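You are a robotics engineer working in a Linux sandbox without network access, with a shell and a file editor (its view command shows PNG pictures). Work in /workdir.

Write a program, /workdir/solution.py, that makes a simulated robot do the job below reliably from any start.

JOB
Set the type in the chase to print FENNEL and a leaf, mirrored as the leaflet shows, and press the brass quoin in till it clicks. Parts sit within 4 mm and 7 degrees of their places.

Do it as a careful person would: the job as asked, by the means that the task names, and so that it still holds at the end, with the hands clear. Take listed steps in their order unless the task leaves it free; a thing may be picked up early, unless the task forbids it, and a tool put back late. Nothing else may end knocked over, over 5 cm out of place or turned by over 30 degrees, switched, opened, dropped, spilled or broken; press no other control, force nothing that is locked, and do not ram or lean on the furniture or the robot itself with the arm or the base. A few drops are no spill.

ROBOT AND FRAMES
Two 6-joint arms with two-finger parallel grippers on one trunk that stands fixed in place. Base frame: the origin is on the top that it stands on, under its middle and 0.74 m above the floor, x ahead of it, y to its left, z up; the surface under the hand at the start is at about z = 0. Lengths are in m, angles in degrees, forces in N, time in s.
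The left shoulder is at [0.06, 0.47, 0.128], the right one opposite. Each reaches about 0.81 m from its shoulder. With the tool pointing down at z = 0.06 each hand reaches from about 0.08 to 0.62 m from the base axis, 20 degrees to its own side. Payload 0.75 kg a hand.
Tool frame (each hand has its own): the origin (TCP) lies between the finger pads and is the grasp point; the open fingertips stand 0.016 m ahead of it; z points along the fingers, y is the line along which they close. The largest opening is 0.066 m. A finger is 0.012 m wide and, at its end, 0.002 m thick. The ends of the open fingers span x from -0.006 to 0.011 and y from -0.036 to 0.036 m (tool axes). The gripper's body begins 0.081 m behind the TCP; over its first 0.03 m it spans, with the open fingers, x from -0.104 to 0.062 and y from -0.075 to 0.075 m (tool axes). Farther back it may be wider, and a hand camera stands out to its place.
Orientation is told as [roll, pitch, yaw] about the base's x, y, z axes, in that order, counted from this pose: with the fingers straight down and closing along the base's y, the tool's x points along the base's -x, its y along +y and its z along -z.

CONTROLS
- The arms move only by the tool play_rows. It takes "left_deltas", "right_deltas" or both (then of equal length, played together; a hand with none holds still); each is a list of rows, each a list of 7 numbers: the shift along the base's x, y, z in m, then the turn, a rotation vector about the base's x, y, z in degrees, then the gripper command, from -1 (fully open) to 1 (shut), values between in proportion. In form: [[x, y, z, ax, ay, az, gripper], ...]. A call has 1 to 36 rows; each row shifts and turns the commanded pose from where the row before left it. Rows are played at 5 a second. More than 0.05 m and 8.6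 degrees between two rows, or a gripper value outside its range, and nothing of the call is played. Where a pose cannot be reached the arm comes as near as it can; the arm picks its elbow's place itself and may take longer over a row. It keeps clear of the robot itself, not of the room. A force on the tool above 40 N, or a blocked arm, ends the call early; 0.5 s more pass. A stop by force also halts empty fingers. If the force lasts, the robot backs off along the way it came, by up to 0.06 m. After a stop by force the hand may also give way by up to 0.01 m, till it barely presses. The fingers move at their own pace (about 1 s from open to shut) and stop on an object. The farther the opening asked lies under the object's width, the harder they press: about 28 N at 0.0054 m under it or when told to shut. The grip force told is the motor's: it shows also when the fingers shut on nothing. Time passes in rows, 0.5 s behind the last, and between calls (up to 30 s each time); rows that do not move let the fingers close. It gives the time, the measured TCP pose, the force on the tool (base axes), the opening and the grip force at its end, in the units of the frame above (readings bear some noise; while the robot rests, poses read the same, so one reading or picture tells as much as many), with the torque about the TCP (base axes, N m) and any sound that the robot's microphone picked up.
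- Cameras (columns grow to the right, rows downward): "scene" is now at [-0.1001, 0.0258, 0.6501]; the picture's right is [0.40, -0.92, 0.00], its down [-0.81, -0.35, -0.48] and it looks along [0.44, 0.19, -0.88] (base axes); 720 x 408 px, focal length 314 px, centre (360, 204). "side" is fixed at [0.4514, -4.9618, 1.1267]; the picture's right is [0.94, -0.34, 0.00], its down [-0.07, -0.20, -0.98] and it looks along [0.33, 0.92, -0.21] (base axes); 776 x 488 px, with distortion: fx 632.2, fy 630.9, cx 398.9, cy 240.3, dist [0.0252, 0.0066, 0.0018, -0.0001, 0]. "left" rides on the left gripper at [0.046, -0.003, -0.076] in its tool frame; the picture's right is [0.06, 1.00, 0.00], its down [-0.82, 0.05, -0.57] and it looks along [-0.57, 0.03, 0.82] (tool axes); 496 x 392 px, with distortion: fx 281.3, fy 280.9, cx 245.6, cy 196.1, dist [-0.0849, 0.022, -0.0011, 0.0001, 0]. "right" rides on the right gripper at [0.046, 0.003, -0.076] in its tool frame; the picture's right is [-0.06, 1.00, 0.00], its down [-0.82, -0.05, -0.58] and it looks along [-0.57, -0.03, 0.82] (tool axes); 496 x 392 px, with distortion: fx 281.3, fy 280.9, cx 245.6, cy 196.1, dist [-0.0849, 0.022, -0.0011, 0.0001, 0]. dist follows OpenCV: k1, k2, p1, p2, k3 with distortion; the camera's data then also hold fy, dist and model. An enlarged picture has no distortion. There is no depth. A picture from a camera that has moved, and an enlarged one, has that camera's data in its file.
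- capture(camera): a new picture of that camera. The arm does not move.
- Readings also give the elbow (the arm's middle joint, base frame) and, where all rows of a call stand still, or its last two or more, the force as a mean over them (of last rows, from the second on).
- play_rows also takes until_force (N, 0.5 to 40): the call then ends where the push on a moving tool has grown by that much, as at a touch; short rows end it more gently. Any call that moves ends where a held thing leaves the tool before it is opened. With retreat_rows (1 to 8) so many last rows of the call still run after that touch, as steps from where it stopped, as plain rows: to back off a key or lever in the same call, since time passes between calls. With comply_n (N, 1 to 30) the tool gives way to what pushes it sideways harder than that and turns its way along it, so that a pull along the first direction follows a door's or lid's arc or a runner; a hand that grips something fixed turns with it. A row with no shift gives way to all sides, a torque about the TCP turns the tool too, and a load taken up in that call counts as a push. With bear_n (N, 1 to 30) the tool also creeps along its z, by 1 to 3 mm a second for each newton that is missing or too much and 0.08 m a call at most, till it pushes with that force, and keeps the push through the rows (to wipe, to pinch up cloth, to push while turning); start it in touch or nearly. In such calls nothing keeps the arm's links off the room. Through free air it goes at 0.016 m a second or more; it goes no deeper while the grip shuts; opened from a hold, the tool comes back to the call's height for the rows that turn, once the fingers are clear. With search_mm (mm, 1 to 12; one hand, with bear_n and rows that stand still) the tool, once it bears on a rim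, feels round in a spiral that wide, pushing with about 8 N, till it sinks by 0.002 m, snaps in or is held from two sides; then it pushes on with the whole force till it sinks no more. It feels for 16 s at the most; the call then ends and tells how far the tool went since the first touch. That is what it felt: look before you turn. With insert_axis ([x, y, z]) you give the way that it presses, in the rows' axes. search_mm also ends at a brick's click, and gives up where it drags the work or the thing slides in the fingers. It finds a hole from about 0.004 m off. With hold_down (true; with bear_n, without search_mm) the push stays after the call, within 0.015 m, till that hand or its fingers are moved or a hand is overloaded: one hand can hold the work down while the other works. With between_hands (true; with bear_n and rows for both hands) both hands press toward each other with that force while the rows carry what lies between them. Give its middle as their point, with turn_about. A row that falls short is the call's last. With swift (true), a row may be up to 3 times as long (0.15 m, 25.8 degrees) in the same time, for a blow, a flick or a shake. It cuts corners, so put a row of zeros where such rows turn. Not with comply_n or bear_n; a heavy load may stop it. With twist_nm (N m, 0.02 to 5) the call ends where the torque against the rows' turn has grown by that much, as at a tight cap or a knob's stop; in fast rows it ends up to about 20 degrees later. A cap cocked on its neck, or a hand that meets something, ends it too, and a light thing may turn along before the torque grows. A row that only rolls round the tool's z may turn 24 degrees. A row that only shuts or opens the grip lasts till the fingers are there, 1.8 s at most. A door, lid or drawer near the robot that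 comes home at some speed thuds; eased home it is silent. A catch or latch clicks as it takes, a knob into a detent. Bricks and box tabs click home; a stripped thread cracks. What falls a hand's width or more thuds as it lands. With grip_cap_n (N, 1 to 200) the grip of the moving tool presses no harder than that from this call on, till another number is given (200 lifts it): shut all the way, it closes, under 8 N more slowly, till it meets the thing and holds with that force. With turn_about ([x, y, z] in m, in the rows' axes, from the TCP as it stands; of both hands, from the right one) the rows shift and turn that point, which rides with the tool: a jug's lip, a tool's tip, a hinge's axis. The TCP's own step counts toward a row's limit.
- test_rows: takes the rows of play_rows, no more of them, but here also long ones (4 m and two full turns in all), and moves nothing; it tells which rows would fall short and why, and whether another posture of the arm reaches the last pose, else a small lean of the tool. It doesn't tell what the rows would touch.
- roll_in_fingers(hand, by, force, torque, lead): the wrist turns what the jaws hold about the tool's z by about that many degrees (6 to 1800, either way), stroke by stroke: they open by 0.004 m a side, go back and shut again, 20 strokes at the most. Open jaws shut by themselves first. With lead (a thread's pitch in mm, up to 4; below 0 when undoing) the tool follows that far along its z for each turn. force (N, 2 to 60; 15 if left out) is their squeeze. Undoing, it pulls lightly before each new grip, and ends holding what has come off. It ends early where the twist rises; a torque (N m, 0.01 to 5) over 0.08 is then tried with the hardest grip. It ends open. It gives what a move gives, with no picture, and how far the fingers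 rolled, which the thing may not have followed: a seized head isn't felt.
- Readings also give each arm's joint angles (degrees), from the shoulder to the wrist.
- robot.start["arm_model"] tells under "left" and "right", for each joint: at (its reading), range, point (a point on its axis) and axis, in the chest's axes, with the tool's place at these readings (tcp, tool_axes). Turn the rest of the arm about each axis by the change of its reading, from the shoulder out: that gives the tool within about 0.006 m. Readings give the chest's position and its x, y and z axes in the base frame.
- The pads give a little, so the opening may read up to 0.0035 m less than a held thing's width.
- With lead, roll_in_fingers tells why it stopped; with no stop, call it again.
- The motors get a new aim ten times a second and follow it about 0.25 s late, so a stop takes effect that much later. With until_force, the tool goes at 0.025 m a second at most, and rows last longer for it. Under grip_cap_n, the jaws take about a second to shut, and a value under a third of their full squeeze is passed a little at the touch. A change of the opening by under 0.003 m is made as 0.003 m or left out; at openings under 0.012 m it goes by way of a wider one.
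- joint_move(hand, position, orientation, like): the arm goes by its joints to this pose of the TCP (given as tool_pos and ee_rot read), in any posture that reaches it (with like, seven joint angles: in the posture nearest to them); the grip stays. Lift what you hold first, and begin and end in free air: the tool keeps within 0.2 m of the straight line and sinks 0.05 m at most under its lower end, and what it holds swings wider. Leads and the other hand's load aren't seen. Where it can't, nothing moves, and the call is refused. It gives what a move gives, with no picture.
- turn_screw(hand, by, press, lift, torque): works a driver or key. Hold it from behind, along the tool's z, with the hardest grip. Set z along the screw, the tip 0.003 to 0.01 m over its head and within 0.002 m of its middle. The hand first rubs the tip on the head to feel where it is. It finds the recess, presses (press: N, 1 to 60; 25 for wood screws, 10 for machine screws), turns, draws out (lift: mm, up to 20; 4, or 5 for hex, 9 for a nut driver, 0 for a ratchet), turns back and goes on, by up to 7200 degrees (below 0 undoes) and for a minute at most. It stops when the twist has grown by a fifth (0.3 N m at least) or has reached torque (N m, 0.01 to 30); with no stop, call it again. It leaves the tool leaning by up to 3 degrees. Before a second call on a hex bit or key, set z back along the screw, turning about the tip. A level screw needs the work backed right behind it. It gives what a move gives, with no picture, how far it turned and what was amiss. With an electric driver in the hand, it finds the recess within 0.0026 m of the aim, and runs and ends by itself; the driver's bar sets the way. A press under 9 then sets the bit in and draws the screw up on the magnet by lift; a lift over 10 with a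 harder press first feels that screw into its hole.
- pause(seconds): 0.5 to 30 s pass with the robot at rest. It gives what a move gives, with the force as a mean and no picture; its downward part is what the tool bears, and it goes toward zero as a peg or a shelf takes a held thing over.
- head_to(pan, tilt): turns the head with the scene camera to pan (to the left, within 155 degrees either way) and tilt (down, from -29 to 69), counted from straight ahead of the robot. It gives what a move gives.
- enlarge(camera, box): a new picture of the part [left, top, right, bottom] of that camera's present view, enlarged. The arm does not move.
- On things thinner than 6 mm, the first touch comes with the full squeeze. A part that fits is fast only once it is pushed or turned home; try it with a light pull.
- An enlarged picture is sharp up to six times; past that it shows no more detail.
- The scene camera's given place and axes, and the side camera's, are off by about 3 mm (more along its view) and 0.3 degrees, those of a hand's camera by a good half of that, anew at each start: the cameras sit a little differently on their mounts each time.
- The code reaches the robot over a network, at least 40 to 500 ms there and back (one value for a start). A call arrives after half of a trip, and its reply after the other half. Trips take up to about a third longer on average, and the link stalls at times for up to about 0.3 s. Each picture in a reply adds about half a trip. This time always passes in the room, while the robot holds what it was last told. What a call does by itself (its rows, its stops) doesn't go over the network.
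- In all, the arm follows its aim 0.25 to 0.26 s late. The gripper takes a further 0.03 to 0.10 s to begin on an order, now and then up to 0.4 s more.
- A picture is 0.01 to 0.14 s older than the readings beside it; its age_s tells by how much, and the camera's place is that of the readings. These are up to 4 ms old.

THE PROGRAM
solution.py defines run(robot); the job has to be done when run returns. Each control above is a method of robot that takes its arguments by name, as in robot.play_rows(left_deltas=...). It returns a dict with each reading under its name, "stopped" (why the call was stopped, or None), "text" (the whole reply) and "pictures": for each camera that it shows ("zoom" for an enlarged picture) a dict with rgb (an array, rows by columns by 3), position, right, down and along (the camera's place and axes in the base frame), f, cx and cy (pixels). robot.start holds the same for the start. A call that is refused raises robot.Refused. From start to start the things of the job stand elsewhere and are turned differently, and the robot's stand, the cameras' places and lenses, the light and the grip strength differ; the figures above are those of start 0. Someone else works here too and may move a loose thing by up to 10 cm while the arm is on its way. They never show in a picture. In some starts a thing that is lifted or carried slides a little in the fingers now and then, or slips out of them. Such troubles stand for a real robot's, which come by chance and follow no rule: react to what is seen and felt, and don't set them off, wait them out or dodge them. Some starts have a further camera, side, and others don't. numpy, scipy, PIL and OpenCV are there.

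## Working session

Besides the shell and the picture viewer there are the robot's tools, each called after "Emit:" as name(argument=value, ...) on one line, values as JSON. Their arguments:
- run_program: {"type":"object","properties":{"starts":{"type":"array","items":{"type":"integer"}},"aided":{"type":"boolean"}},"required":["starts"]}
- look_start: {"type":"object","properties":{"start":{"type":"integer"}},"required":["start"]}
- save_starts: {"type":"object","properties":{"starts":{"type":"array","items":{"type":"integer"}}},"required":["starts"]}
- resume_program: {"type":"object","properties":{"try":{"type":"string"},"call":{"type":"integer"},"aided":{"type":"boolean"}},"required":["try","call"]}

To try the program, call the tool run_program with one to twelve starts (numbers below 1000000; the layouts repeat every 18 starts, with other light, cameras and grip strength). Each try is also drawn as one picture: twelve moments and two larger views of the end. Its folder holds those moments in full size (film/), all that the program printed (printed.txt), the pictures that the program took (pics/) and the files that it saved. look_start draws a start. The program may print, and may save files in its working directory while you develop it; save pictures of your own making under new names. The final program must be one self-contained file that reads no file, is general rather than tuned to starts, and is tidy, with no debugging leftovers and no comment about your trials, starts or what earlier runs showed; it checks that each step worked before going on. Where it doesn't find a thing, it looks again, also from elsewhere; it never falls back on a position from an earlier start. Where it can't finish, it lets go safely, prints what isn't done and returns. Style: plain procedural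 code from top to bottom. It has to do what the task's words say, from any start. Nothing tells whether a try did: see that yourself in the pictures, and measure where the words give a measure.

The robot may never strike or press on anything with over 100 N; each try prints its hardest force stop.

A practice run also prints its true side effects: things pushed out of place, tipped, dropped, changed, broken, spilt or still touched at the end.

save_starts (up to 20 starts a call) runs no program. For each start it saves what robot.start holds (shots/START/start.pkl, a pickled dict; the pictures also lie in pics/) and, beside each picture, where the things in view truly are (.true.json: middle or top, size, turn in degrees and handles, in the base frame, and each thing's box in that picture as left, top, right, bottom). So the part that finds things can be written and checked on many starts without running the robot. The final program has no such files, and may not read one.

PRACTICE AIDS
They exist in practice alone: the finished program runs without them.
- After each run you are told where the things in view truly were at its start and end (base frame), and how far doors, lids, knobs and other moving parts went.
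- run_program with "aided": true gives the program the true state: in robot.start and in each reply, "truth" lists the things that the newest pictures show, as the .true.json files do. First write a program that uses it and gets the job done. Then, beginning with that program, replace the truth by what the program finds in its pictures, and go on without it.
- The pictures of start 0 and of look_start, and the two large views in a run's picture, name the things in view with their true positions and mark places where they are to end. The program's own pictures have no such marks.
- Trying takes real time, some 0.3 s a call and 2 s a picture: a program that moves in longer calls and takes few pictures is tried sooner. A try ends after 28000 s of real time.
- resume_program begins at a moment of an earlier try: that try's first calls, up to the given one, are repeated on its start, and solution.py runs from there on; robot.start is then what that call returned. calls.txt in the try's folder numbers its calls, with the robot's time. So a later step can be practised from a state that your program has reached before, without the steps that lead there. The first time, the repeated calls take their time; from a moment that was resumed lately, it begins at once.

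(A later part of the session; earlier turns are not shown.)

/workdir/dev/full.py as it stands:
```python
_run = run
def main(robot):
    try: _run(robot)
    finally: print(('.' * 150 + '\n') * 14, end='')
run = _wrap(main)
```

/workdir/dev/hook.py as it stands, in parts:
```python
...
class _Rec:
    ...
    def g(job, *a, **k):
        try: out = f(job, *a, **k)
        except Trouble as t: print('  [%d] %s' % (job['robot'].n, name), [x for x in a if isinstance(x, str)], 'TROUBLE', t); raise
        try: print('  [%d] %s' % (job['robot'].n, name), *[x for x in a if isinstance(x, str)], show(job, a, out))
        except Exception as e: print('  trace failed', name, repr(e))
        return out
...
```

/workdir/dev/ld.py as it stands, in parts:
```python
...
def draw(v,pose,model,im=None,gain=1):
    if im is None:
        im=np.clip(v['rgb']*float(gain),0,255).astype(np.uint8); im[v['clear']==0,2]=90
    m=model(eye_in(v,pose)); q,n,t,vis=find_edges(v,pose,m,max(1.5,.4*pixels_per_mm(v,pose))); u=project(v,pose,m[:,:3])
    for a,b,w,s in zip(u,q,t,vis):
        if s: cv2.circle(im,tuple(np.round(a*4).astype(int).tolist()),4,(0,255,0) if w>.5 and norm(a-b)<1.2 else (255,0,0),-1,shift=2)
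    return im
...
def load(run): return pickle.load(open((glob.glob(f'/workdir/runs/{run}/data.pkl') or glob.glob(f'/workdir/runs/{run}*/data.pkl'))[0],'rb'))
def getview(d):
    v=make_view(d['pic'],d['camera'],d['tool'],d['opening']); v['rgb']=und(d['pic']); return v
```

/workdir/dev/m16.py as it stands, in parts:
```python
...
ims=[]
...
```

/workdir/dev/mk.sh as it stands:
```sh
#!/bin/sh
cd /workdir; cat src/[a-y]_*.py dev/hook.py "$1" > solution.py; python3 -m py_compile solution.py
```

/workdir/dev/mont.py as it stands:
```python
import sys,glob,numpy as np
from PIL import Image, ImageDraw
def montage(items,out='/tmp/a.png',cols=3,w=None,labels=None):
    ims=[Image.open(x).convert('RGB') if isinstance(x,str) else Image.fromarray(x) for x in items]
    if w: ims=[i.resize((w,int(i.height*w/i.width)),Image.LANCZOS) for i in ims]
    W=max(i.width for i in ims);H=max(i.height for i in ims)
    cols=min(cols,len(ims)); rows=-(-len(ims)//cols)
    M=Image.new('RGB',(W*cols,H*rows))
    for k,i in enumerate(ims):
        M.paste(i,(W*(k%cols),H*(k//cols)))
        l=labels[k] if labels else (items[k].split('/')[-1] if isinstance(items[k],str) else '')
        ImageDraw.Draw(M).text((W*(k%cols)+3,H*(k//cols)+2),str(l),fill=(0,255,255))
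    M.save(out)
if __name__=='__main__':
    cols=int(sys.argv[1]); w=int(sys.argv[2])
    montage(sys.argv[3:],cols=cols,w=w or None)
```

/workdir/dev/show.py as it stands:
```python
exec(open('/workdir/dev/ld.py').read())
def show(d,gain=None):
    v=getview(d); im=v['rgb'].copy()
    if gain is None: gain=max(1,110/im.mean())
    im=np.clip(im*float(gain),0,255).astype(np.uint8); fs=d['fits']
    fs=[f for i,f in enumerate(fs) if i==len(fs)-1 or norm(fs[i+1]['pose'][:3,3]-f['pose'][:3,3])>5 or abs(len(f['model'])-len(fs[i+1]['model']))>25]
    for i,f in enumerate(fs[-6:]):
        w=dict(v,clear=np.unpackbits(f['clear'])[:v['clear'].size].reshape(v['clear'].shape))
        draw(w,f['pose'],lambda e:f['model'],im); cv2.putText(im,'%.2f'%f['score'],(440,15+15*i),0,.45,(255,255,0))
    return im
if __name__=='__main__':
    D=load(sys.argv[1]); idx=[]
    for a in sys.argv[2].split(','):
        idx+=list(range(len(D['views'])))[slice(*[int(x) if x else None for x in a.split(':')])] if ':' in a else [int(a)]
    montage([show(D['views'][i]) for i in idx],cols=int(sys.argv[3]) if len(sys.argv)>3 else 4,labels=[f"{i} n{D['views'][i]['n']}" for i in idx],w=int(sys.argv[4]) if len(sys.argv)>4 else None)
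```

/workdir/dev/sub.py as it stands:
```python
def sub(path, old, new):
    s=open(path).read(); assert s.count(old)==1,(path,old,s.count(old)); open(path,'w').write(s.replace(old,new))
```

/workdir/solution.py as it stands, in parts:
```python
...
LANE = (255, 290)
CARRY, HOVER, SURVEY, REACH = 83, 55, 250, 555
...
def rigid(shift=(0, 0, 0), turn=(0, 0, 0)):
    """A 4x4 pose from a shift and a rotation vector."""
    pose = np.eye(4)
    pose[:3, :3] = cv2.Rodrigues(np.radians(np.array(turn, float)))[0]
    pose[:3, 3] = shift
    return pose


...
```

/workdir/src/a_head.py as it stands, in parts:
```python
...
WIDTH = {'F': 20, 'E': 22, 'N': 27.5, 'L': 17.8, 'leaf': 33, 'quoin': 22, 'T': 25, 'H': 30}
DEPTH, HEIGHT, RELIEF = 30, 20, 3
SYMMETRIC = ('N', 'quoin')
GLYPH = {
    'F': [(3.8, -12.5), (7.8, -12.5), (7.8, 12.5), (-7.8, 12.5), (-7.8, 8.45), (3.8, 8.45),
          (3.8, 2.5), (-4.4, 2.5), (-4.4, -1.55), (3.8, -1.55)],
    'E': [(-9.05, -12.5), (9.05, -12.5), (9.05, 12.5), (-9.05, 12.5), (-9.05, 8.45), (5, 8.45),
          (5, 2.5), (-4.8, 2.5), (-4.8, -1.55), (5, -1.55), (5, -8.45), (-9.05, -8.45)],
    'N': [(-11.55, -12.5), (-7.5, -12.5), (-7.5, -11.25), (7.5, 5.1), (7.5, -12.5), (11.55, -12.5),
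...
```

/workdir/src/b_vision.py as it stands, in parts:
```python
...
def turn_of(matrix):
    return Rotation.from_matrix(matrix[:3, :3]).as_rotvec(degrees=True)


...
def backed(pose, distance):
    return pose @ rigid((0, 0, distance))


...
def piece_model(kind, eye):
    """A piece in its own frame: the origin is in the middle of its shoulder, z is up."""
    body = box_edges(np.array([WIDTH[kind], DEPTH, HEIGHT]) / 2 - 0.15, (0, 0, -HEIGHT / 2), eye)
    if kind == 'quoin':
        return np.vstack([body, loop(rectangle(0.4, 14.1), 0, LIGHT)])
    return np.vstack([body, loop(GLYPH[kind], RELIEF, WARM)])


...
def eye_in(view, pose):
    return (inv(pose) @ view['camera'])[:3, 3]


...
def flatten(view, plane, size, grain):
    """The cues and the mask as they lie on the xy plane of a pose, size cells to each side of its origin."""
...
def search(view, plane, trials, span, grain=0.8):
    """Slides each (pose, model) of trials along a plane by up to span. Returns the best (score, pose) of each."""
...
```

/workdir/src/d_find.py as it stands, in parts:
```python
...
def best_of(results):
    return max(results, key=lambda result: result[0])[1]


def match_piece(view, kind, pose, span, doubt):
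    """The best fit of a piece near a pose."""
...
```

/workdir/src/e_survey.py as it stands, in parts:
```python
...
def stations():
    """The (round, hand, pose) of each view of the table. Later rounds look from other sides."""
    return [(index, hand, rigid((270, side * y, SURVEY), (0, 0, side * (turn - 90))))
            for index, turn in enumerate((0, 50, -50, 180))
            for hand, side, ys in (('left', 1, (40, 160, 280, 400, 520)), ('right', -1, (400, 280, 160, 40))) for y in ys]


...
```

```bash
cd /workdir && python3 - <<'E'
exec(open('dev/sub.py').read())
sub('src/e_survey.py','''    return [(index, hand, rigid((270, side * y, SURVEY), (0, 0, side * (turn - 90))))
            for index, turn in enumerate((0, 50, -50, 180))
''','''    return [(index, hand, rigid((x if y < 300 else max(x, LANE[0]), side * y, SURVEY), (0, 0, side * (turn - 90))))
            for index, (x, turn) in enumerate(((270, 0), (160, -30), (350, 30), (270, 180)))
''')
print('ok')
E
sh dev/mk.sh dev/full.py && echo built && python3 -m pyflakes solution.py 2>&1 | head; cat > dev/log.sh <<'E'
#!/bin/sh
# short log of a run: troubles, stops, presses
for d in /workdir/runs/$1_start*; do echo "== $(basename $d)"; grep 'Trouble\|!!\|press\|Traceback\|Error\|survey\|look_again\|put_down\|^calls\|Not set\|is set\|While' $d/printed.txt | cut -c1-${2:-190} | head -${3:-30}; done
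E
chmod +x dev/log.sh
```

```text
ok
built
python3.13: No module named pyflakes
```

Emit:
run_program(starts=[11,8,2,10])

```text
start 11: the program ran to its end; ended at 707 s after 438 calls; force stops 0; side effects: none; picture: runs/017_start11/film.png
truly, at the start (base frame, m): leaf ornament block middle [0.127, 0.355, 0.012], turned 121.0 degrees; letter l block middle [0.258, -0.15, 0.012], turned -71.0 degrees; letter e block middle [0.329, -0.109, 0.012], turned -17.0 degrees; letter n block middle [0.391, 0.104, 0.012], turned -145.0 degrees; letter n block middle [0.418, 0.201, 0.012], turned -10.0 degrees; letter e block middle [0.052, 0.075, 0.012], turned -25.0 degrees; letter f block middle [0.301, 0.315, 0.012], turned -83.0 degrees; brass quoin middle [0.158, 0.053, 0.01], turned -104.0 degrees; yard calathea middle [0.673, -0.505, 0.095], turned -111.0 degrees; letter t block middle [0.37, 0.17, 0.012], turned -90.0 degrees; leaflet middle [0.612, 0.166, 0.133], turned -108.0 degrees; type chase middle [0.275, 0.1, 0.011], turned -90.0 degrees
truly, at the end (base frame, m): leaf ornament block middle [0.275, 0.157, 0.023], turned -90.0 degrees; letter l block middle [0.275, 0.131, 0.023], turned -90.0 degrees; letter e block middle [0.275, 0.033, 0.023], turned -90.0 degrees; letter n block middle [0.275, 0.058, 0.023], turned -90.0 degrees; letter n block middle [0.275, 0.086, 0.023], turned 90.0 degrees; letter e block middle [0.275, 0.111, 0.023], turned -90.0 degrees; letter f block middle [0.275, 0.012, 0.023], turned -90.0 degrees; brass quoin middle [0.275, 0.186, 0.021], turned -91.0 degrees; letter t block middle [0.37, 0.17, 0.012], turned -90.0 degrees; type chase middle [0.275, 0.1, 0.011], turned -90.0 degrees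; yard calathea middle [0.673, -0.505, 0.095], turned -111.0 degrees
 None snap
  [435] press 15 [(array([ 5.3, -1.9, 15.7, -1.2, -1. ,  0.9]), [2.5, -4.1, 16.6]), (array([ 5.3, -1.9, 15.7, -1.2, -1.1,  0.9]), [0.6, -0.9, 19.9])]
  [437] sight_chase 0.84 [ 0.6 -2.1  0.7 -0.4 -0.   0.1]
  [437] check_seat quoin v154 0.71 [-86.2   0.4   8.9  -0.6  -0.5  -0.9] want -86.5
The line is set and the quoin has clicked.
......................................................................................................................................................
......................................................................................................................................................
......................................................................................................................................................
......................................................................................................................................................
......................................................................................................................................................
......................................................................................................................................................
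......................................................................................................................................................
......................................................................................................................................................
......................................................................................................................................................
......................................................................................................................................................
......................................................................................................................................................
......................................................................................................................................................
......................................................................................................................................................
......................................................................................................................................................
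calls 438 views 155 cpu 59 clock [707.0]

start 8: the program ran to its end; ended at 599 s after 341 calls; force stops 0; side effects: none; picture: runs/017_start8/film.png
truly, at the start (base frame, m): leaf ornament block middle [0.124, 0.354, 0.012], turned -68.0 degrees; letter l block middle [0.092, 0.014, 0.012], turned -107.0 degrees; letter e block middle [0.312, 0.111, 0.012], turned -179.0 degrees; letter n block middle [0.377, 0.387, 0.012], turned -98.0 degrees; letter n block middle [0.403, 0.269, 0.012], turned 53.0 degrees; letter e block middle [0.099, -0.132, 0.012], turned -143.0 degrees; letter f block middle [0.134, 0.135, 0.012], turned 26.0 degrees; brass quoin middle [0.306, -0.12, 0.01], turned 72.0 degrees; yard calathea middle [0.623, -0.505, 0.095], turned -111.0 degrees; letter t block middle [0.32, 0.17, 0.012], turned -90.0 degrees; leaflet middle [0.586, 0.182, 0.133], turned -95.0 degrees
truly, at the end (base frame, m): leaf ornament block middle [0.225, 0.157, 0.023], turned -90.0 degrees; letter l block middle [0.226, 0.131, 0.023], turned -90.0 degrees; letter e block middle [0.225, 0.033, 0.023], turned -90.0 degrees; letter n block middle [0.225, 0.058, 0.023], turned 90.0 degrees; letter n block middle [0.225, 0.086, 0.023], turned 90.0 degrees; letter e block middle [0.225, 0.111, 0.023], turned -90.0 degrees; letter f block middle [0.225, 0.012, 0.023], turned -90.0 degrees; brass quoin middle [0.225, 0.186, 0.021], turned -90.0 degrees; letter t block middle [0.32, 0.17, 0.012], turned -90.0 degrees; yard calathea middle [0.623, -0.505, 0.095], turned -111.0 degrees; type chase middle [0.225, 0.1, 0.011], turned -90.0 degrees; leaflet middle [0.586, 0.182, 0.133], turned -95.0 degrees; yard fern middle [0.63, 0.7,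 0.1], turned -178.0 degrees
 None snap
  [338] press 15 [(array([-4.4,  0.4, 15.1,  0.2,  2.9, -1.3]), [4.3, -2.4, 20.0]), (array([-4.6,  0.4, 14.2,  0.2,  2.7, -1.2]), [1.9, -0.1, 20.9])]
  [340] sight_chase 0.82 [ 0.6  0.   0.5 -0.   0.  -0. ]
  [340] check_seat quoin v103 0.76 [-87.4  -0.3  13.2   0.3   1.8   0.4] want -86.5
The line is set and the quoin has clicked.
......................................................................................................................................................
......................................................................................................................................................
......................................................................................................................................................
......................................................................................................................................................
......................................................................................................................................................
......................................................................................................................................................
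......................................................................................................................................................
......................................................................................................................................................
......................................................................................................................................................
......................................................................................................................................................
......................................................................................................................................................
......................................................................................................................................................
......................................................................................................................................................
......................................................................................................................................................
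calls 341 views 104 cpu 37 clock [598.4]

start 2: the program ran to its end; ended at 638 s after 357 calls; force stops 0; side effects: none; picture: runs/017_start2/film.png
truly, at the start (base frame, m): leaf ornament block middle [0.2, 0.437, 0.012], turned 141.0 degrees; letter l block middle [0.084, 0.06, 0.012], turned 63.0 degrees; letter e block middle [0.34, 0.015, 0.012], turned -107.0 degrees; letter n block middle [0.083, 0.287, 0.012], turned -96.0 degrees; letter n block middle [0.33, 0.248, 0.012], turned -154.0 degrees; letter e block middle [0.348, -0.098, 0.012], turned -53.0 degrees; letter f block middle [0.09, 0.121, 0.012], turned -154.0 degrees; brass quoin middle [0.111, -0.175, 0.01], turned 142.0 degrees; yard calathea middle [0.573, -0.505, 0.095], turned -111.0 degrees; leaflet middle [0.504, 0.235, 0.133], turned -84.0 degrees; yard fern middle [0.58, 0.7, 0.1], turned -178.0 degrees; letter t block middle [0.27, 0.17, 0.012], turned -90.0 degrees
truly, at the end (base frame, m): leaf ornament block middle [0.175, 0.157, 0.023], turned -90.0 degrees; letter l block middle [0.175, 0.131, 0.023], turned -90.0 degrees; letter e block middle [0.175, 0.033, 0.023], turned -90.0 degrees; letter n block middle [0.175, 0.086, 0.023], turned -90.0 degrees; letter n block middle [0.175, 0.058, 0.023], turned -90.0 degrees; letter e block middle [0.175, 0.111, 0.023], turned -90.0 degrees; letter f block middle [0.176, 0.012, 0.023], turned -90.0 degrees; brass quoin middle [0.175, 0.186, 0.021], turned -89.0 degrees; leaflet middle [0.504, 0.235, 0.133], turned -84.0 degrees; yard calathea middle [0.573, -0.505, 0.095], turned -111.0 degrees; letter t block middle [0.27, 0.17, 0.012], turned -90.0 degrees; yard fern middle [0.58, 0.7, 0.1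], turned -178.0 degrees; type chase middle [0.175, 0.1, 0.011], turned -90.0 degrees
 None snap
  [354] press 15 [(array([ 2.7, -7.2, 14.7, -3.2, -0. ,  3.5]), [1.9, -2.5, 13.6]), (array([ 2.1, -7. , 13.7, -3.1, -0.2,  3.6]), [2.4, -0.7, 20.3])]
  [356] sight_chase 0.83 [-1.3 -0.   0.8 -0.2 -0.1  0.1]
  [356] check_seat quoin v111 0.78 [-87.5  -0.2  13.9  -0.1   1.2   0.6] want -86.5
The line is set and the quoin has clicked.
......................................................................................................................................................
......................................................................................................................................................
......................................................................................................................................................
......................................................................................................................................................
......................................................................................................................................................
......................................................................................................................................................
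......................................................................................................................................................
......................................................................................................................................................
......................................................................................................................................................
......................................................................................................................................................
......................................................................................................................................................
......................................................................................................................................................
......................................................................................................................................................
......................................................................................................................................................
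calls 357 views 112 cpu 40 clock [638.3]

start 10: the program ran to its end; ended at 633 s after 363 calls; force stops 0; side effects: none; picture: runs/017_start10/film.png
truly, at the start (base frame, m): leaf ornament block middle [0.327, 0.083, 0.012], turned -149.0 degrees; letter l block middle [0.209, -0.191, 0.012], turned -46.0 degrees; letter e block middle [0.26, -0.228, 0.012], turned 27.0 degrees; letter n block middle [0.01, 0.118, 0.012], turned -79.0 degrees; letter n block middle [0.08, 0.014, 0.012], turned -148.0 degrees; letter e block middle [0.055, -0.255, 0.012], turned 169.0 degrees; letter f block middle [0.051, 0.215, 0.012], turned -66.0 degrees; brass quoin middle [0.317, -0.054, 0.01], turned 31.0 degrees; letter h block middle [0.27, 0.03, 0.012], turned -90.0 degrees; letter t block middle [0.27, 0.17, 0.012], turned -90.0 degrees; leaflet middle [0.518, 0.156, 0.133], turned -74.0 degrees; type chase middle [0.175, 0.1, 0.011], turned -90.0 degrees
truly, at the end (base frame, m): leaf ornament block middle [0.175, 0.157, 0.023], turned -90.0 degrees; letter l block middle [0.175, 0.131, 0.023], turned -90.0 degrees; letter e block middle [0.175, 0.033, 0.023], turned -90.0 degrees; letter n block middle [0.175, 0.058, 0.023], turned 90.0 degrees; letter n block middle [0.175, 0.086, 0.023], turned 90.0 degrees; letter e block middle [0.175, 0.111, 0.023], turned -90.0 degrees; letter f block middle [0.175, 0.012, 0.023], turned -90.0 degrees; brass quoin middle [0.175, 0.186, 0.021], turned -90.0 degrees; yard calathea middle [0.573, -0.505, 0.095], turned -111.0 degrees; letter t block middle [0.27, 0.17, 0.012], turned -90.0 degrees; leaflet middle [0.518, 0.156, 0.133], turned -74.0 degrees; type chase middle [0.175, 0.1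, 0.011], turned -90.0 degrees
None snap
  [360] press 15 [(array([ 3.9,  4.9, 15.5,  1.6,  0.9, -6.7]), [-0.1, -1.9, 16.0]), (array([ 3.6,  4.9, 14.5,  1.6,  0.8, -6.6]), [-1.9, 0.3, 18.3])]
  [362] sight_chase 0.81 [-0.1 -0.5  0.1  0.1  0.1  0.1]
  [362] check_seat quoin v108 0.90 [-86.8   0.2  10.6  -1.2  -2.5  -0.2] want -86.5
The line is set and the quoin has clicked.
......................................................................................................................................................
......................................................................................................................................................
......................................................................................................................................................
......................................................................................................................................................
......................................................................................................................................................
......................................................................................................................................................
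......................................................................................................................................................
......................................................................................................................................................
......................................................................................................................................................
......................................................................................................................................................
......................................................................................................................................................
......................................................................................................................................................
......................................................................................................................................................
......................................................................................................................................................
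calls 363 views 109 cpu 38 clock [633.2]
```

```bash
cd /workdir; dev/log.sh 017; grep -h 'plan_grip' runs/017_start*/printed.txt | grep -v 'left q[02] lean 0'
```

```text
== 017_start10
  [70] survey [ -0.3  -0.4   0.4   2.2  -0.2   4.9  -1.1  -0.7   0.2   3.9   1.3   0.5 170.6  99.  -90.7] missing []
  [111] put_down right [129. -70.  20.   0.   0.  45.]
  [207] put_down right [130. -70.  20.   0.   0.  45.]
  [254] put_down right [130. -71.  19.   0.   0.  45.]
  [324] put_down right [324.  -8.  21.   0.   0.   0.]
   !! 359 None snap
  [360] press 15 [(array([ 3.9,  4.9, 15.5,  1.6,  0.9, -6.7]), [-0.1, -1.9, 16.0]), (array([ 3.6,  4.9, 14.5,  1.6,  0.8, -6.6]), [-1.9, 0.3, 18.3])]
The line is set and the quoin has clicked.
calls 363 views 109 cpu 38 clock [633.2]
== 017_start11
  [55] survey [  0.2  -0.    0.3  -1.7   0.2   0.8  -0.5  -0.    0.1   2.1   0.8  -0.1 275.7 104.5 -90.7] missing []
  [103] put_down right [ 159.  -44.   20.   -0.   -0. -135.]
  [109] look_again E 
Trouble: the L does not lie where it did.
  [221] look_again L 
  [242] put_down right [ 158.  -42.   18.   -0.   -0. -135.]
Trouble: the L does not sit in the slot.
  [294] look_again L 
Trouble: the L does not lie where it did.
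  [319] look_again L 
  [339] put_down left [ 160.  142.   20.   -0.   -0. -135.]
  [385] put_down left [159. 309.  22.   0.   0.  45.]
   !! 433 None snap
  [435] press 15 [(array([ 5.3, -1.9, 15.7, -1.2, -1. ,  0.9]), [2.5, -4.1, 16.6]), (array([ 5.3, -1.9, 15.7, -1.2, -1.1,  0.9]), [0.6, -0.9, 19.9])]
The line is set and the quoin has clicked.
calls 438 views 155 cpu 59 clock [707.0]
== 017_start2
  [67] survey [  0.8   0.2  -0.2  -3.6  -1.4  -0.7  -0.1  -0.1  -0.3   0.2  -1.1   0.4 182.1 102.3 -91.6] missing []
  [190] put_down right [ 264.  -24.   21.   -0.   -0. -179.]
Trouble: the leaf does not lie where it did.
  [257] look_again leaf 
  [275] put_down left [ 233.  380.   21.   -0.   -0. -135.]
  [318] put_down right [129. -72.  19.   0.   0.  46.]
Trouble: the quoin did not go onto its pin.
   !! 353 None snap
  [354] press 15 [(array([ 2.7, -7.2, 14.7, -3.2, -0. ,  3.5]), [1.9, -2.5, 13.6]), (array([ 2.1, -7. , 13.7, -3.1, -0.2,  3.6]), [2.4, -0.7, 20.3])]
The line is set and the quoin has clicked.
calls 357 views 112 cpu 40 clock [638.3]
== 017_start8
  [52] survey [  0.   -0.4   0.5   2.4  -2.5  -0.2  -1.1  -0.9  -0.1   2.4   1.2   0.5 227.2  96.8 -91. ] missing []
Trouble: the N does not lie where it did.
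  [145] look_again N 
  [194] put_down right [129. -42.  21.   0.   0.  -0.]
  [243] put_down left [117.  91.  20.   0.   0. -45.]
  [309] put_down right [130. -42.  20.   0.   0.   0.]
   !! 337 None snap
  [338] press 15 [(array([-4.4,  0.4, 15.1,  0.2,  2.9, -1.3]), [4.3, -2.4, 20.0]), (array([-4.6,  0.4, 14.2,  0.2,  2.7, -1.2]), [1.9, -0.1, 20.9])]
The line is set and the quoin has clicked.
calls 341 views 104 cpu 37 clock [598.4]
  [92] plan_grip E right q0 lean 0 at [ 248. -220.   28.]
  [189] plan_grip E right q0 lean 0 at [  44. -249.  170.]
  [234] plan_grip L right q0 lean 0 at [ 200. -185.  -45.]
  [301] plan_grip quoin right q1 lean 0 at [306. -60.  29.]
  [81] plan_grip E right q2 lean 0 at [ 333. -105.  -17.]
  [214] plan_grip L right q0 lean 0 at [ 254. -144.  -72.]
  [222] plan_grip L right q0 lean 0 at [ 206. -191.  -72.]
  [367] plan_grip leaf left q2 lean 15 at [127. 361. 121.]
  [165] plan_grip E right q2 lean 0 at [ 356. -102.  -55.]
  [248] plan_grip leaf left q2 lean 15 at [204. 441. 141.]
  [300] plan_grip quoin right q0 lean 0 at [ 107. -175.  140.]
  [175] plan_grip E right q0 lean 0 at [  92. -131. -142.]
  [221] plan_grip L left q1 lean 15 at [  93.   12. -108.]
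  [290] plan_grip quoin right q0 lean 0 at [ 305. -129.   70.]
```

View /workdir/runs/017_start10/film.png

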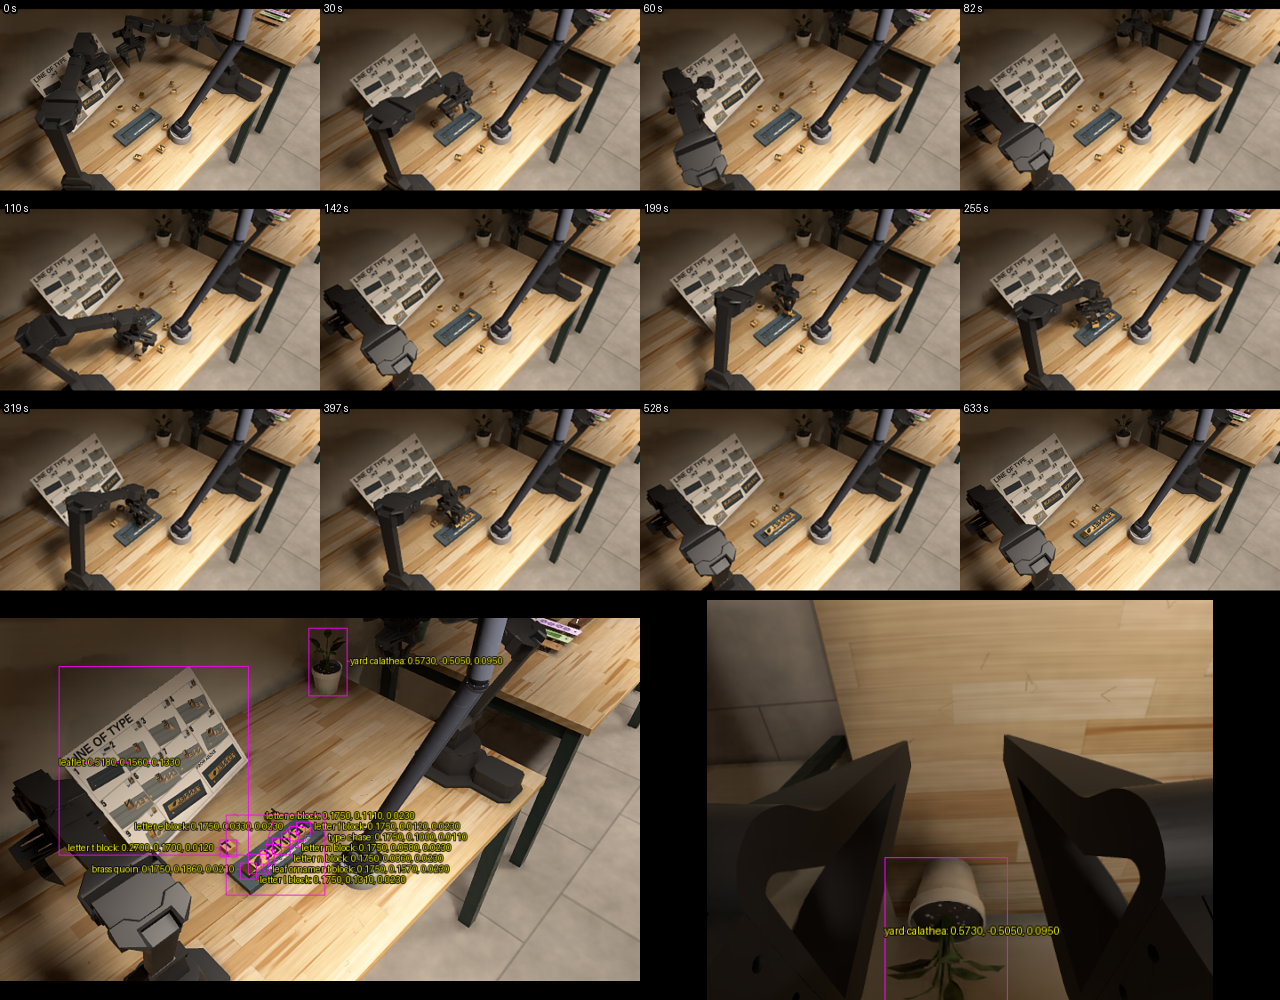

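```bash
cd /workdir && sed -n '/\[242\] put_down/,/\[339\] put_down/p' runs/017_start11/printed.txt | grep -v 'ident [A-Za-z]* 0\.[0-4]' | cut -c1-150; echo; sed -n '/\[318\] put_down/,$p' runs/017_start2/printed.txt | grep -v '^\.\.' | cut -c1-150;  sed -n '/plan_grip E right/,/\[109\] look_again/p' runs/017_start11/printed.txt | cut -c1-150
```

```text
  [242] put_down right [ 158.  -42.   18.   -0.   -0. -135.]
  [245] plan_grip L left q0 lean 0 at [ 158.  -42. -135.]
   v82 ident L 0.77 1.00 [ 165.2  -46.    19.1    1.3    0.1 -135.1] off 8
   v83 ident L 0.83 1.00 [ 164.5  -45.6   20.6    0.8   -0.4 -135.1] off 1
  [255] look_in_hand left v84 0.80 [-4.1  0.2 -7.   1.1  0.3  0. ]
  [255] pick L 
  [259] look_in_hand left v85 0.69 [-4.1  0.3 -6.9  1.2  0.2  0.2]
  [259] sight_chase 0.67 [ 1.1  5.1 -0.1 -0.3  0.3 -0.1]
  [262] push [-38.1  -0.1  11.3  -0.1  -0.3   0.3] F [-0.9, -4.1, 21.8]
  [263] push [-30.5   0.2  11.1   0.3   0.5   0.1] F [-8.0, 13.9, 6.8]
  [267] sight_chase 0.79 [ 1.  -1.4 -0.2 -0.2  0.3 -0.1]
  [269] sight_chase 0.85 [ 1.5 -1.5 -0.  -0.2  0.3  0. ]
  [271] sight_chase 0.88 [ 1.7 -1.9  0.6 -0.2  0.   0.1]
  [271] check_seat ['L'] TROUBLE the L does not sit in the slot
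Trouble: the L does not sit in the slot.
   v90 ident E 0.80 1.00 [277.2 113.7  35.    1.2   1.6 -91.4] off 9
   v91 ident E 0.80 1.00 [275.6  36.5  33.1  -3.8  -1.7 -91.6] off 3
   v92 ident N 0.69 1.00 [275.4  65.   40.2   2.2  -1.5  88.8] off 10
   v98 ident E 0.80 1.00 [275.4 114.2  32.3  -2.7  -0.8 -92. ] off 15
   v99 ident E 0.81 1.00 [275.6 113.8  32.3  -2.7  -0.8 -92.1] off 23
   v105 ident L 0.73 1.00 [273.5 140.4  40.3  -2.5  -0.5 -92.1] off 18
  [294] look_again L 
  [295] plan_grip L left q0 lean 0 at [274. 140. -92.]
   v109 ident F 0.66 1.00 [275.4 113.6  36.1  -0.7  -0.1 -91.7] off 27
  [297] pick ['L'] TROUBLE the L does not lie where it did
Trouble: the L does not lie where it did.
   v111 ident E 0.80 1.00 [277.6 113.7  35.3   1.5   1.8 -91.3] off 9
   v112 ident E 0.81 1.00 [276.   36.6  33.4  -3.7  -1.9 -91.4] off 9
   v113 ident N 0.72 1.00 [275.8  64.5  38.4   3.1  -0.1  88.2] off 12
   v117 ident E 0.81 1.00 [275.5 114.7  32.3  -2.3  -0.4 -92. ] off 19
   v118 ident E 0.81 1.00 [275.7 114.5  32.5  -2.3  -0.5 -92. ] off 22
   v124 ident L 0.74 1.00 [273.4 140.2  40.1  -2.4  -0.4 -92.2] off 19
   v127 ident H 0.84 0.74 [370.1  23.9  20.9   0.   -0.7 -90.7] off 37
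  [319] look_again L 
  [320] plan_grip L left q2 lean 0 at [273. 140. -92.]
   v129 ident L 0.68 1.00 [275.  137.1  35.    0.    0.8 -91.6] off 3
   v130 ident L 0.77 1.00 [275.4 137.5  32.3   0.2  -0.7 -91.8] off 1
  [330] look_in_hand left v131 0.85 [ -2.9   0.3  -8.7   1.2  -0.1 179.9]
  [330] pick L 
  [333] look_in_hand left v132 0.85 [ -2.8   0.4  -9.1   0.3   0.4 179.7]
   v133 ident L 0.77 1.00 [ 160.   142.1   19.9   -0.7    0.5 -134.8] off 1
  [339] put_down left [ 160.  142.   20.   -0.   -0. -135.]

  [318] put_down right [129. -72.  19.   0.   0.  46.]
  [320] plan_grip quoin left q0 lean 0 at [129. -72.  46.]
   v105 ident quoin 0.77 1.00 [133.9 -69.7  19.5  -0.1  -0.5  45.8] off 5
   v106 ident quoin 0.85 1.00 [133.8 -69.4  19.    0.5   0.1  45.9] off 1
  [328] look_in_hand left v107 0.91 [-3.5  0.2 -8.2  0.2  0.4  0.1]
  [328] pick quoin 
  [331] look_in_hand left v108 0.79 [-3.7  0.4 -7.7  0.1 -0.3  0.1]
  [331] sight_chase 0.53 [-1.3 -0.9  1.  -0.1 -0.   0.1]
  [336] push [-84.3   0.9  17.3   0.7  -1.5  -0.2] F [-6.6, 16.6, 23.0]
Trouble: the quoin did not go onto its pin.
  [339] look_in_hand left v109 0.77 [-3.7  0.5 -6.9 -0.1  2.1  0.2]
  [339] sight_chase 0.39 [0. 0. 0. 0. 0. 0.]
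  [343] push [-86.9  -0.5  12.    0.3  -0.8   0.1] F [-3.8, 11.1, 15.9]
  [347] sight_chase 0.79 [-1.4 -0.2  0.4 -0.1 -0.1  0. ]
  [347] check_seat quoin v110 0.77 [-87.5  -0.5  13.3  -2.4  -1.5  -0.6] want -86.5
   !! 353 None snap
  [354] press 15 [(array([ 2.7, -7.2, 14.7, -3.2, -0. ,  3.5]), [1.9, -2.5, 13.6]), (array([ 2.1, -7. , 13.7, -3.1, -0.2,  3.6]), [2.4, -0.7, 20.3])]
  [356] sight_chase 0.83 [-1.3 -0.   0.8 -0.2 -0.1  0.1]
  [356] check_seat quoin v111 0.78 [-87.5  -0.2  13.9  -0.1   1.2   0.6] want -86.5
The line is set and the quoin has clicked.
calls 357 views 112 cpu 40 clock [638.3]
  [81] plan_grip E right q2 lean 0 at [ 333. -105.  -17.]
   v41 ident E 0.80 1.00 [ 325.4 -103.8   17.6    0.9   -1.2  -17.2] off 8
   v42 ident E 0.71 1.00 [ 323.9 -104.5   18.5    0.6   -1.7  -17.4] off 0
  [94] look_in_hand right v43 0.77 [  -4.8   -0.    -7.2   -2.2    1.1 -179.9]
  [94] pick E 
  [97] look_in_hand right v44 0.82 [  -5.4    0.2   -6.1   -0.8    1.4 -179.9]
   v45 ident F 0.63 1.00 [ 159.2  -43.5   20.5   -0.5    1.4 -134.8] off 1
  [103] put_down right [ 159.  -44.   20.   -0.   -0. -135.]
   v47 ident F 0.77 1.00 [273.9  15.8  37.3  -2.1   1.4 -91.4] off 11
   v48 ident quoin 0.44 1.00 [511.5  21.6  19.4   0.6  -0.9 161.4] off 13
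   v49 ident E 0.85 0.66 [ 165.4  -40.4   22.3   -0.2    1.2 -135.2] off 20
  [109] look_again E 
```

```bash
cd /workdir && cat > dev/m22.py <<'E'
exec(open('/workdir/dev/show.py').read().split("if __name__")[0])
D=load('017_start11'); ims=[];lab=[]
for i in (86,87,88):
    d=D['views'][i]; v=getview(d); f=d['fits'][1]
    ims.append(draw(v,f['pose'],lambda e:f['model'],gain=max(1,110/v['rgb'].mean()))); lab.append('%d %.2f'%(i,f['score']))
    print(i,f['score'],f['pose'][:3,3],turn_of(f['pose']), d['fits'][0]['pose'][:3,3])
for i,k,yaw in ((45,'E',-135),(109,'E',-91)):
    d=D['views'][i]; v=getview(d); f=d['ident']
    ims.append(draw(v,f['pose'],lambda e:piece_model(f['kind'],e))); lab.append('%d %s %.2f'%(i,f['kind'],f['score']))
    spot,span=f['spot'],f['span']
    poses=[rigid(spot,(0,0,y)) for y in range(180,360,10)]
    r=search(v,rigid(spot),[(p,piece_model(k,eye_in(v,p))) for p in poses],span,1); g=match_piece(v,k,best_of(r),3,(5,5,6,3,3,8))
    print(i,spot,span,best_of(r)[:3,3],g['pose'][:3,3],turn_of(g['pose']))
    ims.append(draw(v,g['pose'],lambda e:piece_model(k,e))); lab.append('%d %s %.2f'%(i,k,g['score']))
D=load('017_start2')
for i in (108,109): ims.append(show(D['views'][i])); lab.append(str(i))
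montage(ims,cols=3,labels=lab)
E
python3 dev/m22.py
```

```text
86 0.8167129154014973 [276.27 137.96  30.33] [ -0.54   0.07 -91.82] [276.3  138.01  30.49]
87 0.8373330482633942 [276.74 137.88  30.8 ] [ -0.69  -0.04 -91.78] [276.74 137.89  30.82]
88 0.8249050698149629 [276.69 137.77  32.43] [ -1.56   0.9  -91.73] [276.7  137.74  32.33]
45 [159.14 -42.29  21.1 ] 15 [160.14 -42.29  21.1 ] [160.34 -42.5   19.39] [  -1.11    0.41 -135.07]
109 [273.51 140.36  40.34] 24 [275.51 116.36  40.34] [275.4  114.53  35.87] [  0.62   1.95 -91.78]
```

View /tmp/a.png

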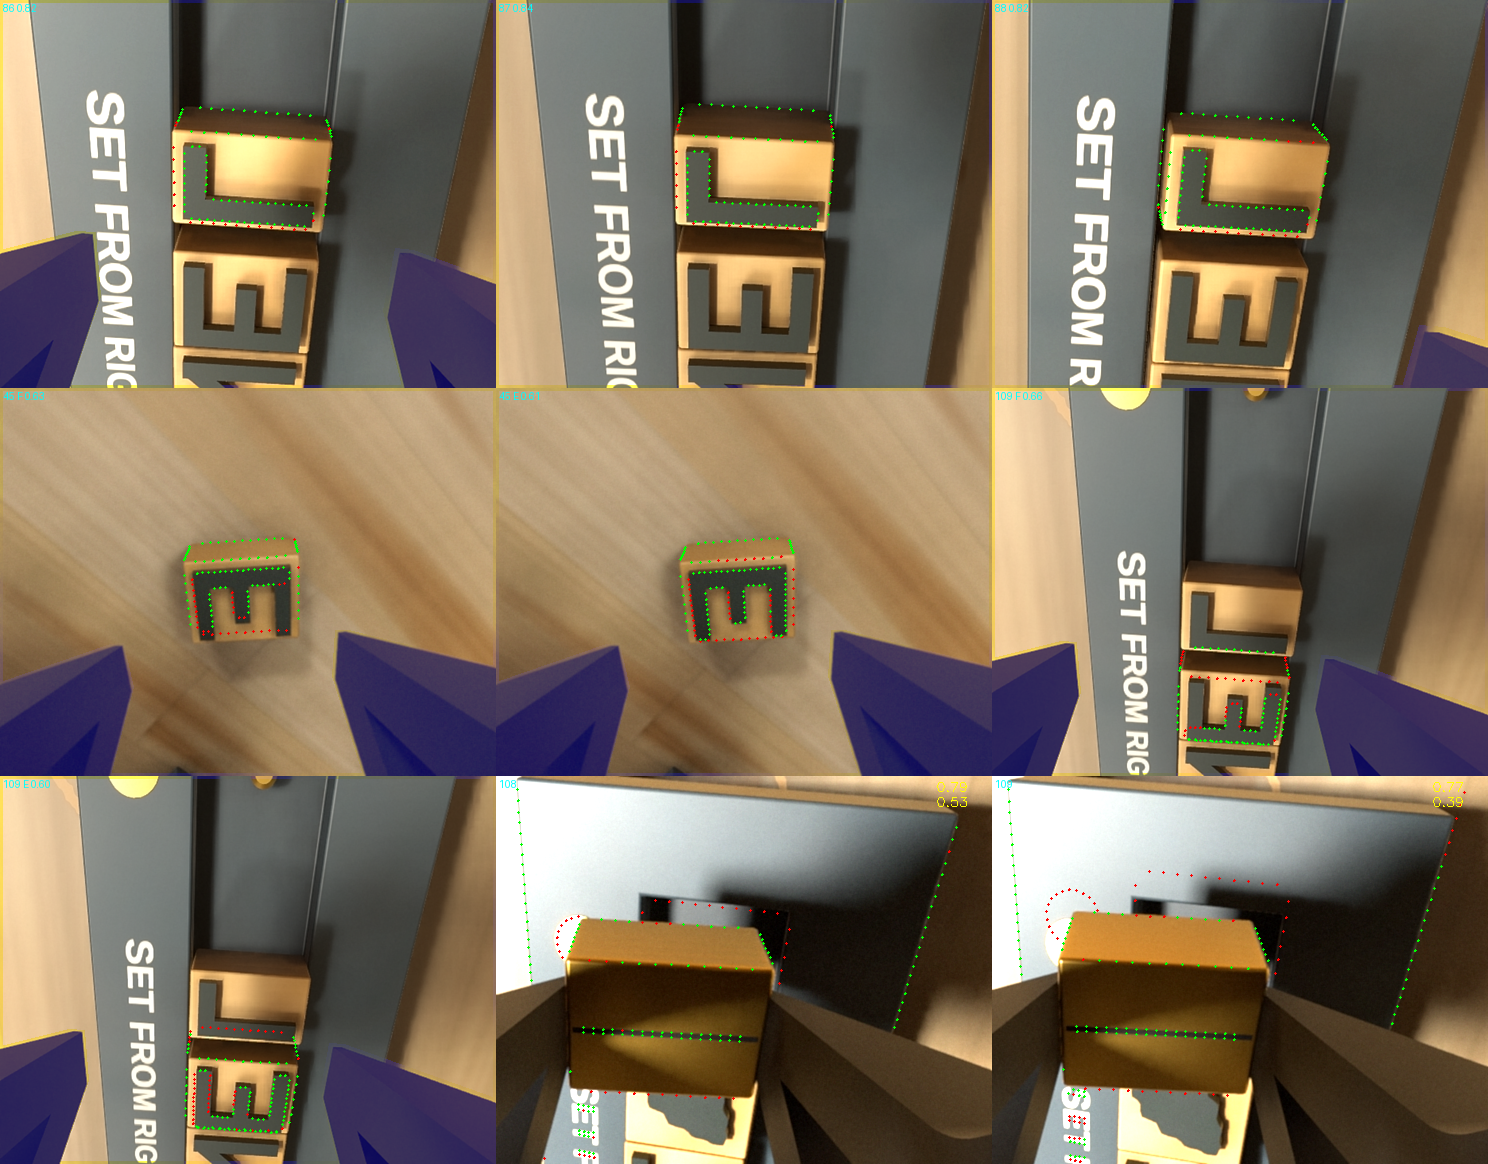

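```bash
cd /workdir && cat > dev/m23.py <<'E'
exec(open('/workdir/dev/show.py').read().split("if __name__")[0])
ims=[];lab=[]
for r,i in (('017_start11',85),('015_start7',134)):
    D=load(r); ims.append(show(D['views'][i])); lab.append(f'{r} {i}')
montage(ims,cols=2,labels=lab)
E
python3 dev/m23.py; for s in 2 8 10 11; do grep 'sight_chase' runs/017_start$s/printed.txt | awk '{printf "%s ", $0}' | sed 's/\[[0-9]*\] sight_chase//g; s/\[ */[/g' | python3 -c "
import sys,re
print(' '.join('%s:%s,%s'%(m[0],*m[1].split()[:2]) for m in re.findall(r'([\d.]+) \[([^\]]*)\]',sys.stdin.read())))"; done
```

```text
0.73:4.6,0.9 0.78:4.2,1.6 0.76:3.3,0.4 0.73:3.5,1.4 0.67:3.5,0. 0.73:3.8,0.4 0.66:2.5,-1.3 0.71:2.7,-0.8 0.66:0.2,-0.7 0.74:0.2,-0.1 0.70:-0.4,-1.1 0.76:-0.4,-0.5 0.62:-0.4,-0.2 0.74:-0.4,0.5 0.53:-1.3,-0.9 0.39:0.,0. 0.79:-1.4,-0.2 0.83:-1.3,-0.
0.75:0.8,-0.7 0.81:1.2,-0.1 0.77:0.2,-0. 0.83:0.5,-0.3 0.69:0.6,0. 0.79:0.9,0.1 0.68:-0.1,-0.3 0.78:-0.2,0.4 0.68:0.6,0. 0.79:0.4,0.2 0.72:0.4,0.3 0.78:0.5,0.2 0.53:0.4,-0.3 0.71:0.6,-0.1 0.41:0.,0. 0.77:0.4,0. 0.82:0.6,0.
0.75:1.1,-0.4 0.82:0.8,0.2 0.73:1.6,-0.5 0.76:1.7,-0.4 0.68:1.,0.3 0.77:1.,0.4 0.70:1.1,0. 0.74:1.2,0. 0.65:1.4,0.4 0.78:1.6,0.1 0.70:1.5,0.3 0.77:2.1,0.5 0.50:0.,0. 0.72:1.1,-0.1 0.54:-0.5,-0.9 0.76:0.,-0.3 0.81:-0.1,-0.5
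0.80:2.4,-1.1 0.84:3.1,-0.9 0.82:2.2,-1.7 0.79:2.6,-1.6 0.76:2.1,-1.6 0.78:2.6,-1.5 0.77:1.9,-1.3 0.82:2.3,-1.1 0.71:1.7,-1.5 0.75:2.7,-1.3 0.67:1.1,5.1 0.79:1.,-1.4 0.85:1.5,-1.5 0.88:1.7,-1.9 0.70:0.6,-1.5 0.78:1.1,-1.4 0.66:0.5,3.2 0.76:0.8,-1.7 0.68:-0.3,-2.6 0.82:0.4,-2.1 0.84:0.6,-2.1
```

View /tmp/a.png

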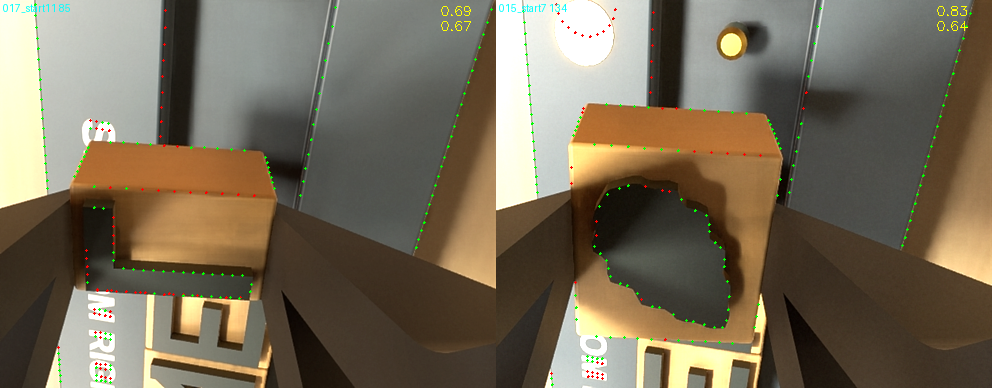

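```bash
cd /workdir && cat > dev/m24.py <<'E'
exec(open('/workdir/dev/ld.py').read())
import os
def likeness(view, kind, pose):
    if kind=='quoin': return np.nan
    cues, clear = flatten(view, backed(pose, RELIEF), 40, 0.4)
    glyph = cv2.fillPoly(np.zeros(clear.shape, np.uint8), [np.round(np.array(GLYPH[kind]) / 0.4 + 40).astype(np.int32)], 1)
    x, y = np.meshgrid(*[np.abs(np.arange(-40, 41)) * 0.4] * 2)
    face = (x < WIDTH[kind] / 2 - 1) & (y < DEPTH / 2 - 1.5) & (clear > 0)
    if face.sum()<200 or glyph[face].std()==0: return 0
    return -np.corrcoef(glyph[face], cues[..., 0][face])[0, 1]
if __name__=='__main__':
  part=int(sys.argv[1]); res=[]; runs=sorted(glob.glob('/workdir/runs/01[457]_start*'))
  for run in runs[part::2]:
    name=os.path.basename(run); D=load(name); k=0
    for i,d in enumerate(D['views'][:160]):
        if 'ident' not in d or d['ident']['score']<.45 or d['ident']['share']<.5: continue
        view=getview(d); spot,span=d['ident']['spot'],d['ident']['span']
        halves = [(kind, half) for kind in WIDTH for half in ((0,) if kind in SYMMETRIC else (0, 180))]
        poses = [(kind, rigid(spot, (0, 0, half + yaw))) for kind, half in halves for yaw in range(0, 180, 10)]
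        results = search(view, rigid(spot), [(pose, piece_model(kind, eye_in(view, pose))) for kind, pose in poses], span, 1)
        fits = [match_piece(view, kind, best_of(results[18 * index:18 * index + 18]), 3, (5, 5, 6, 3, 3, 8)) for index, (kind, _) in enumerate(halves)]
        for f in fits: f['like']=likeness(view,f['kind'],f['pose'])
        res.append((name,i,dict(d,fits=[]),fits))
  pickle.dump(res,open(f'/tmp/like{part}.pkl','wb'))
E
cat > dev/m25.py <<'E'
exec(open('/workdir/dev/ld.py').read())
res=pickle.load(open('/tmp/like0.pkl','rb'))+pickle.load(open('/tmp/like1.pkl','rb'))
print(len(res))
def old(f): return (f['score']-.5)*f['seen']
def new(f): return (f['score']-.5+.6*((.75 if f['kind']=='quoin' else f['like'])-.75))*f['seen']
ims=[];lab=[];mo=[];mn=[];L=[]
for name,i,d,fits in res:
    a=sorted(fits,key=lambda f:-old(f)); b=sorted(fits,key=lambda f:-new(f))
    if max(a[0]['score'],b[0]['score'])<.55 or max(a[0]['share'],b[0]['share'])<.6: continue
    mo.append(old(a[0])-max(old(f) for f in a if f['kind']!=a[0]['kind'])); mn.append(new(b[0])-max(new(f) for f in b if f['kind']!=b[0]['kind'])); L.append(b[0]['like'])
    if a[0] is not b[0] or mn[-1]<10 or b[0]['like']<.5:
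        v=getview(d); g=b[0]; ims.append(draw(v,g['pose'],lambda e:piece_model(g['kind'],e),gain=max(1,110/v['rgb'].mean())))
        lab.append('%s v%d old %s %.2f/%.2f new %s %.2f/%.2f m%.0f'%(name[1:3]+'_'+name[9:],i,a[0]['kind'],a[0]['score'],a[0]['like'],g['kind'],g['score'],g['like'],mn[-1]))
print('old',np.sort(mo)[:20].round(),'\nnew',np.sort(mn)[:20].round(),'\nlike',np.nanpercentile(L,[0,2,5,10,25,50,90]),len(ims))
montage(ims[:24],cols=6,w=330,labels=lab)
E
(OMP_NUM_THREADS=1 python3 dev/m24.py 0 & OMP_NUM_THREADS=1 python3 dev/m24.py 1; wait); python3 dev/m25.py
```

```text
376
old [ 0.  1.  3.  4.  4.  5.  6.  6.  8.  8.  9.  9. 10. 10. 11. 11. 11. 12. 12. 12.] 
new [ 1.  2.  3.  4.  8. 10. 14. 15. 16. 16. 16. 18. 20. 20. 20. 21. 21. 23. 23. 24.] 
like [0.56 0.74 0.82 0.86 0.89 0.92 0.94] 7
```

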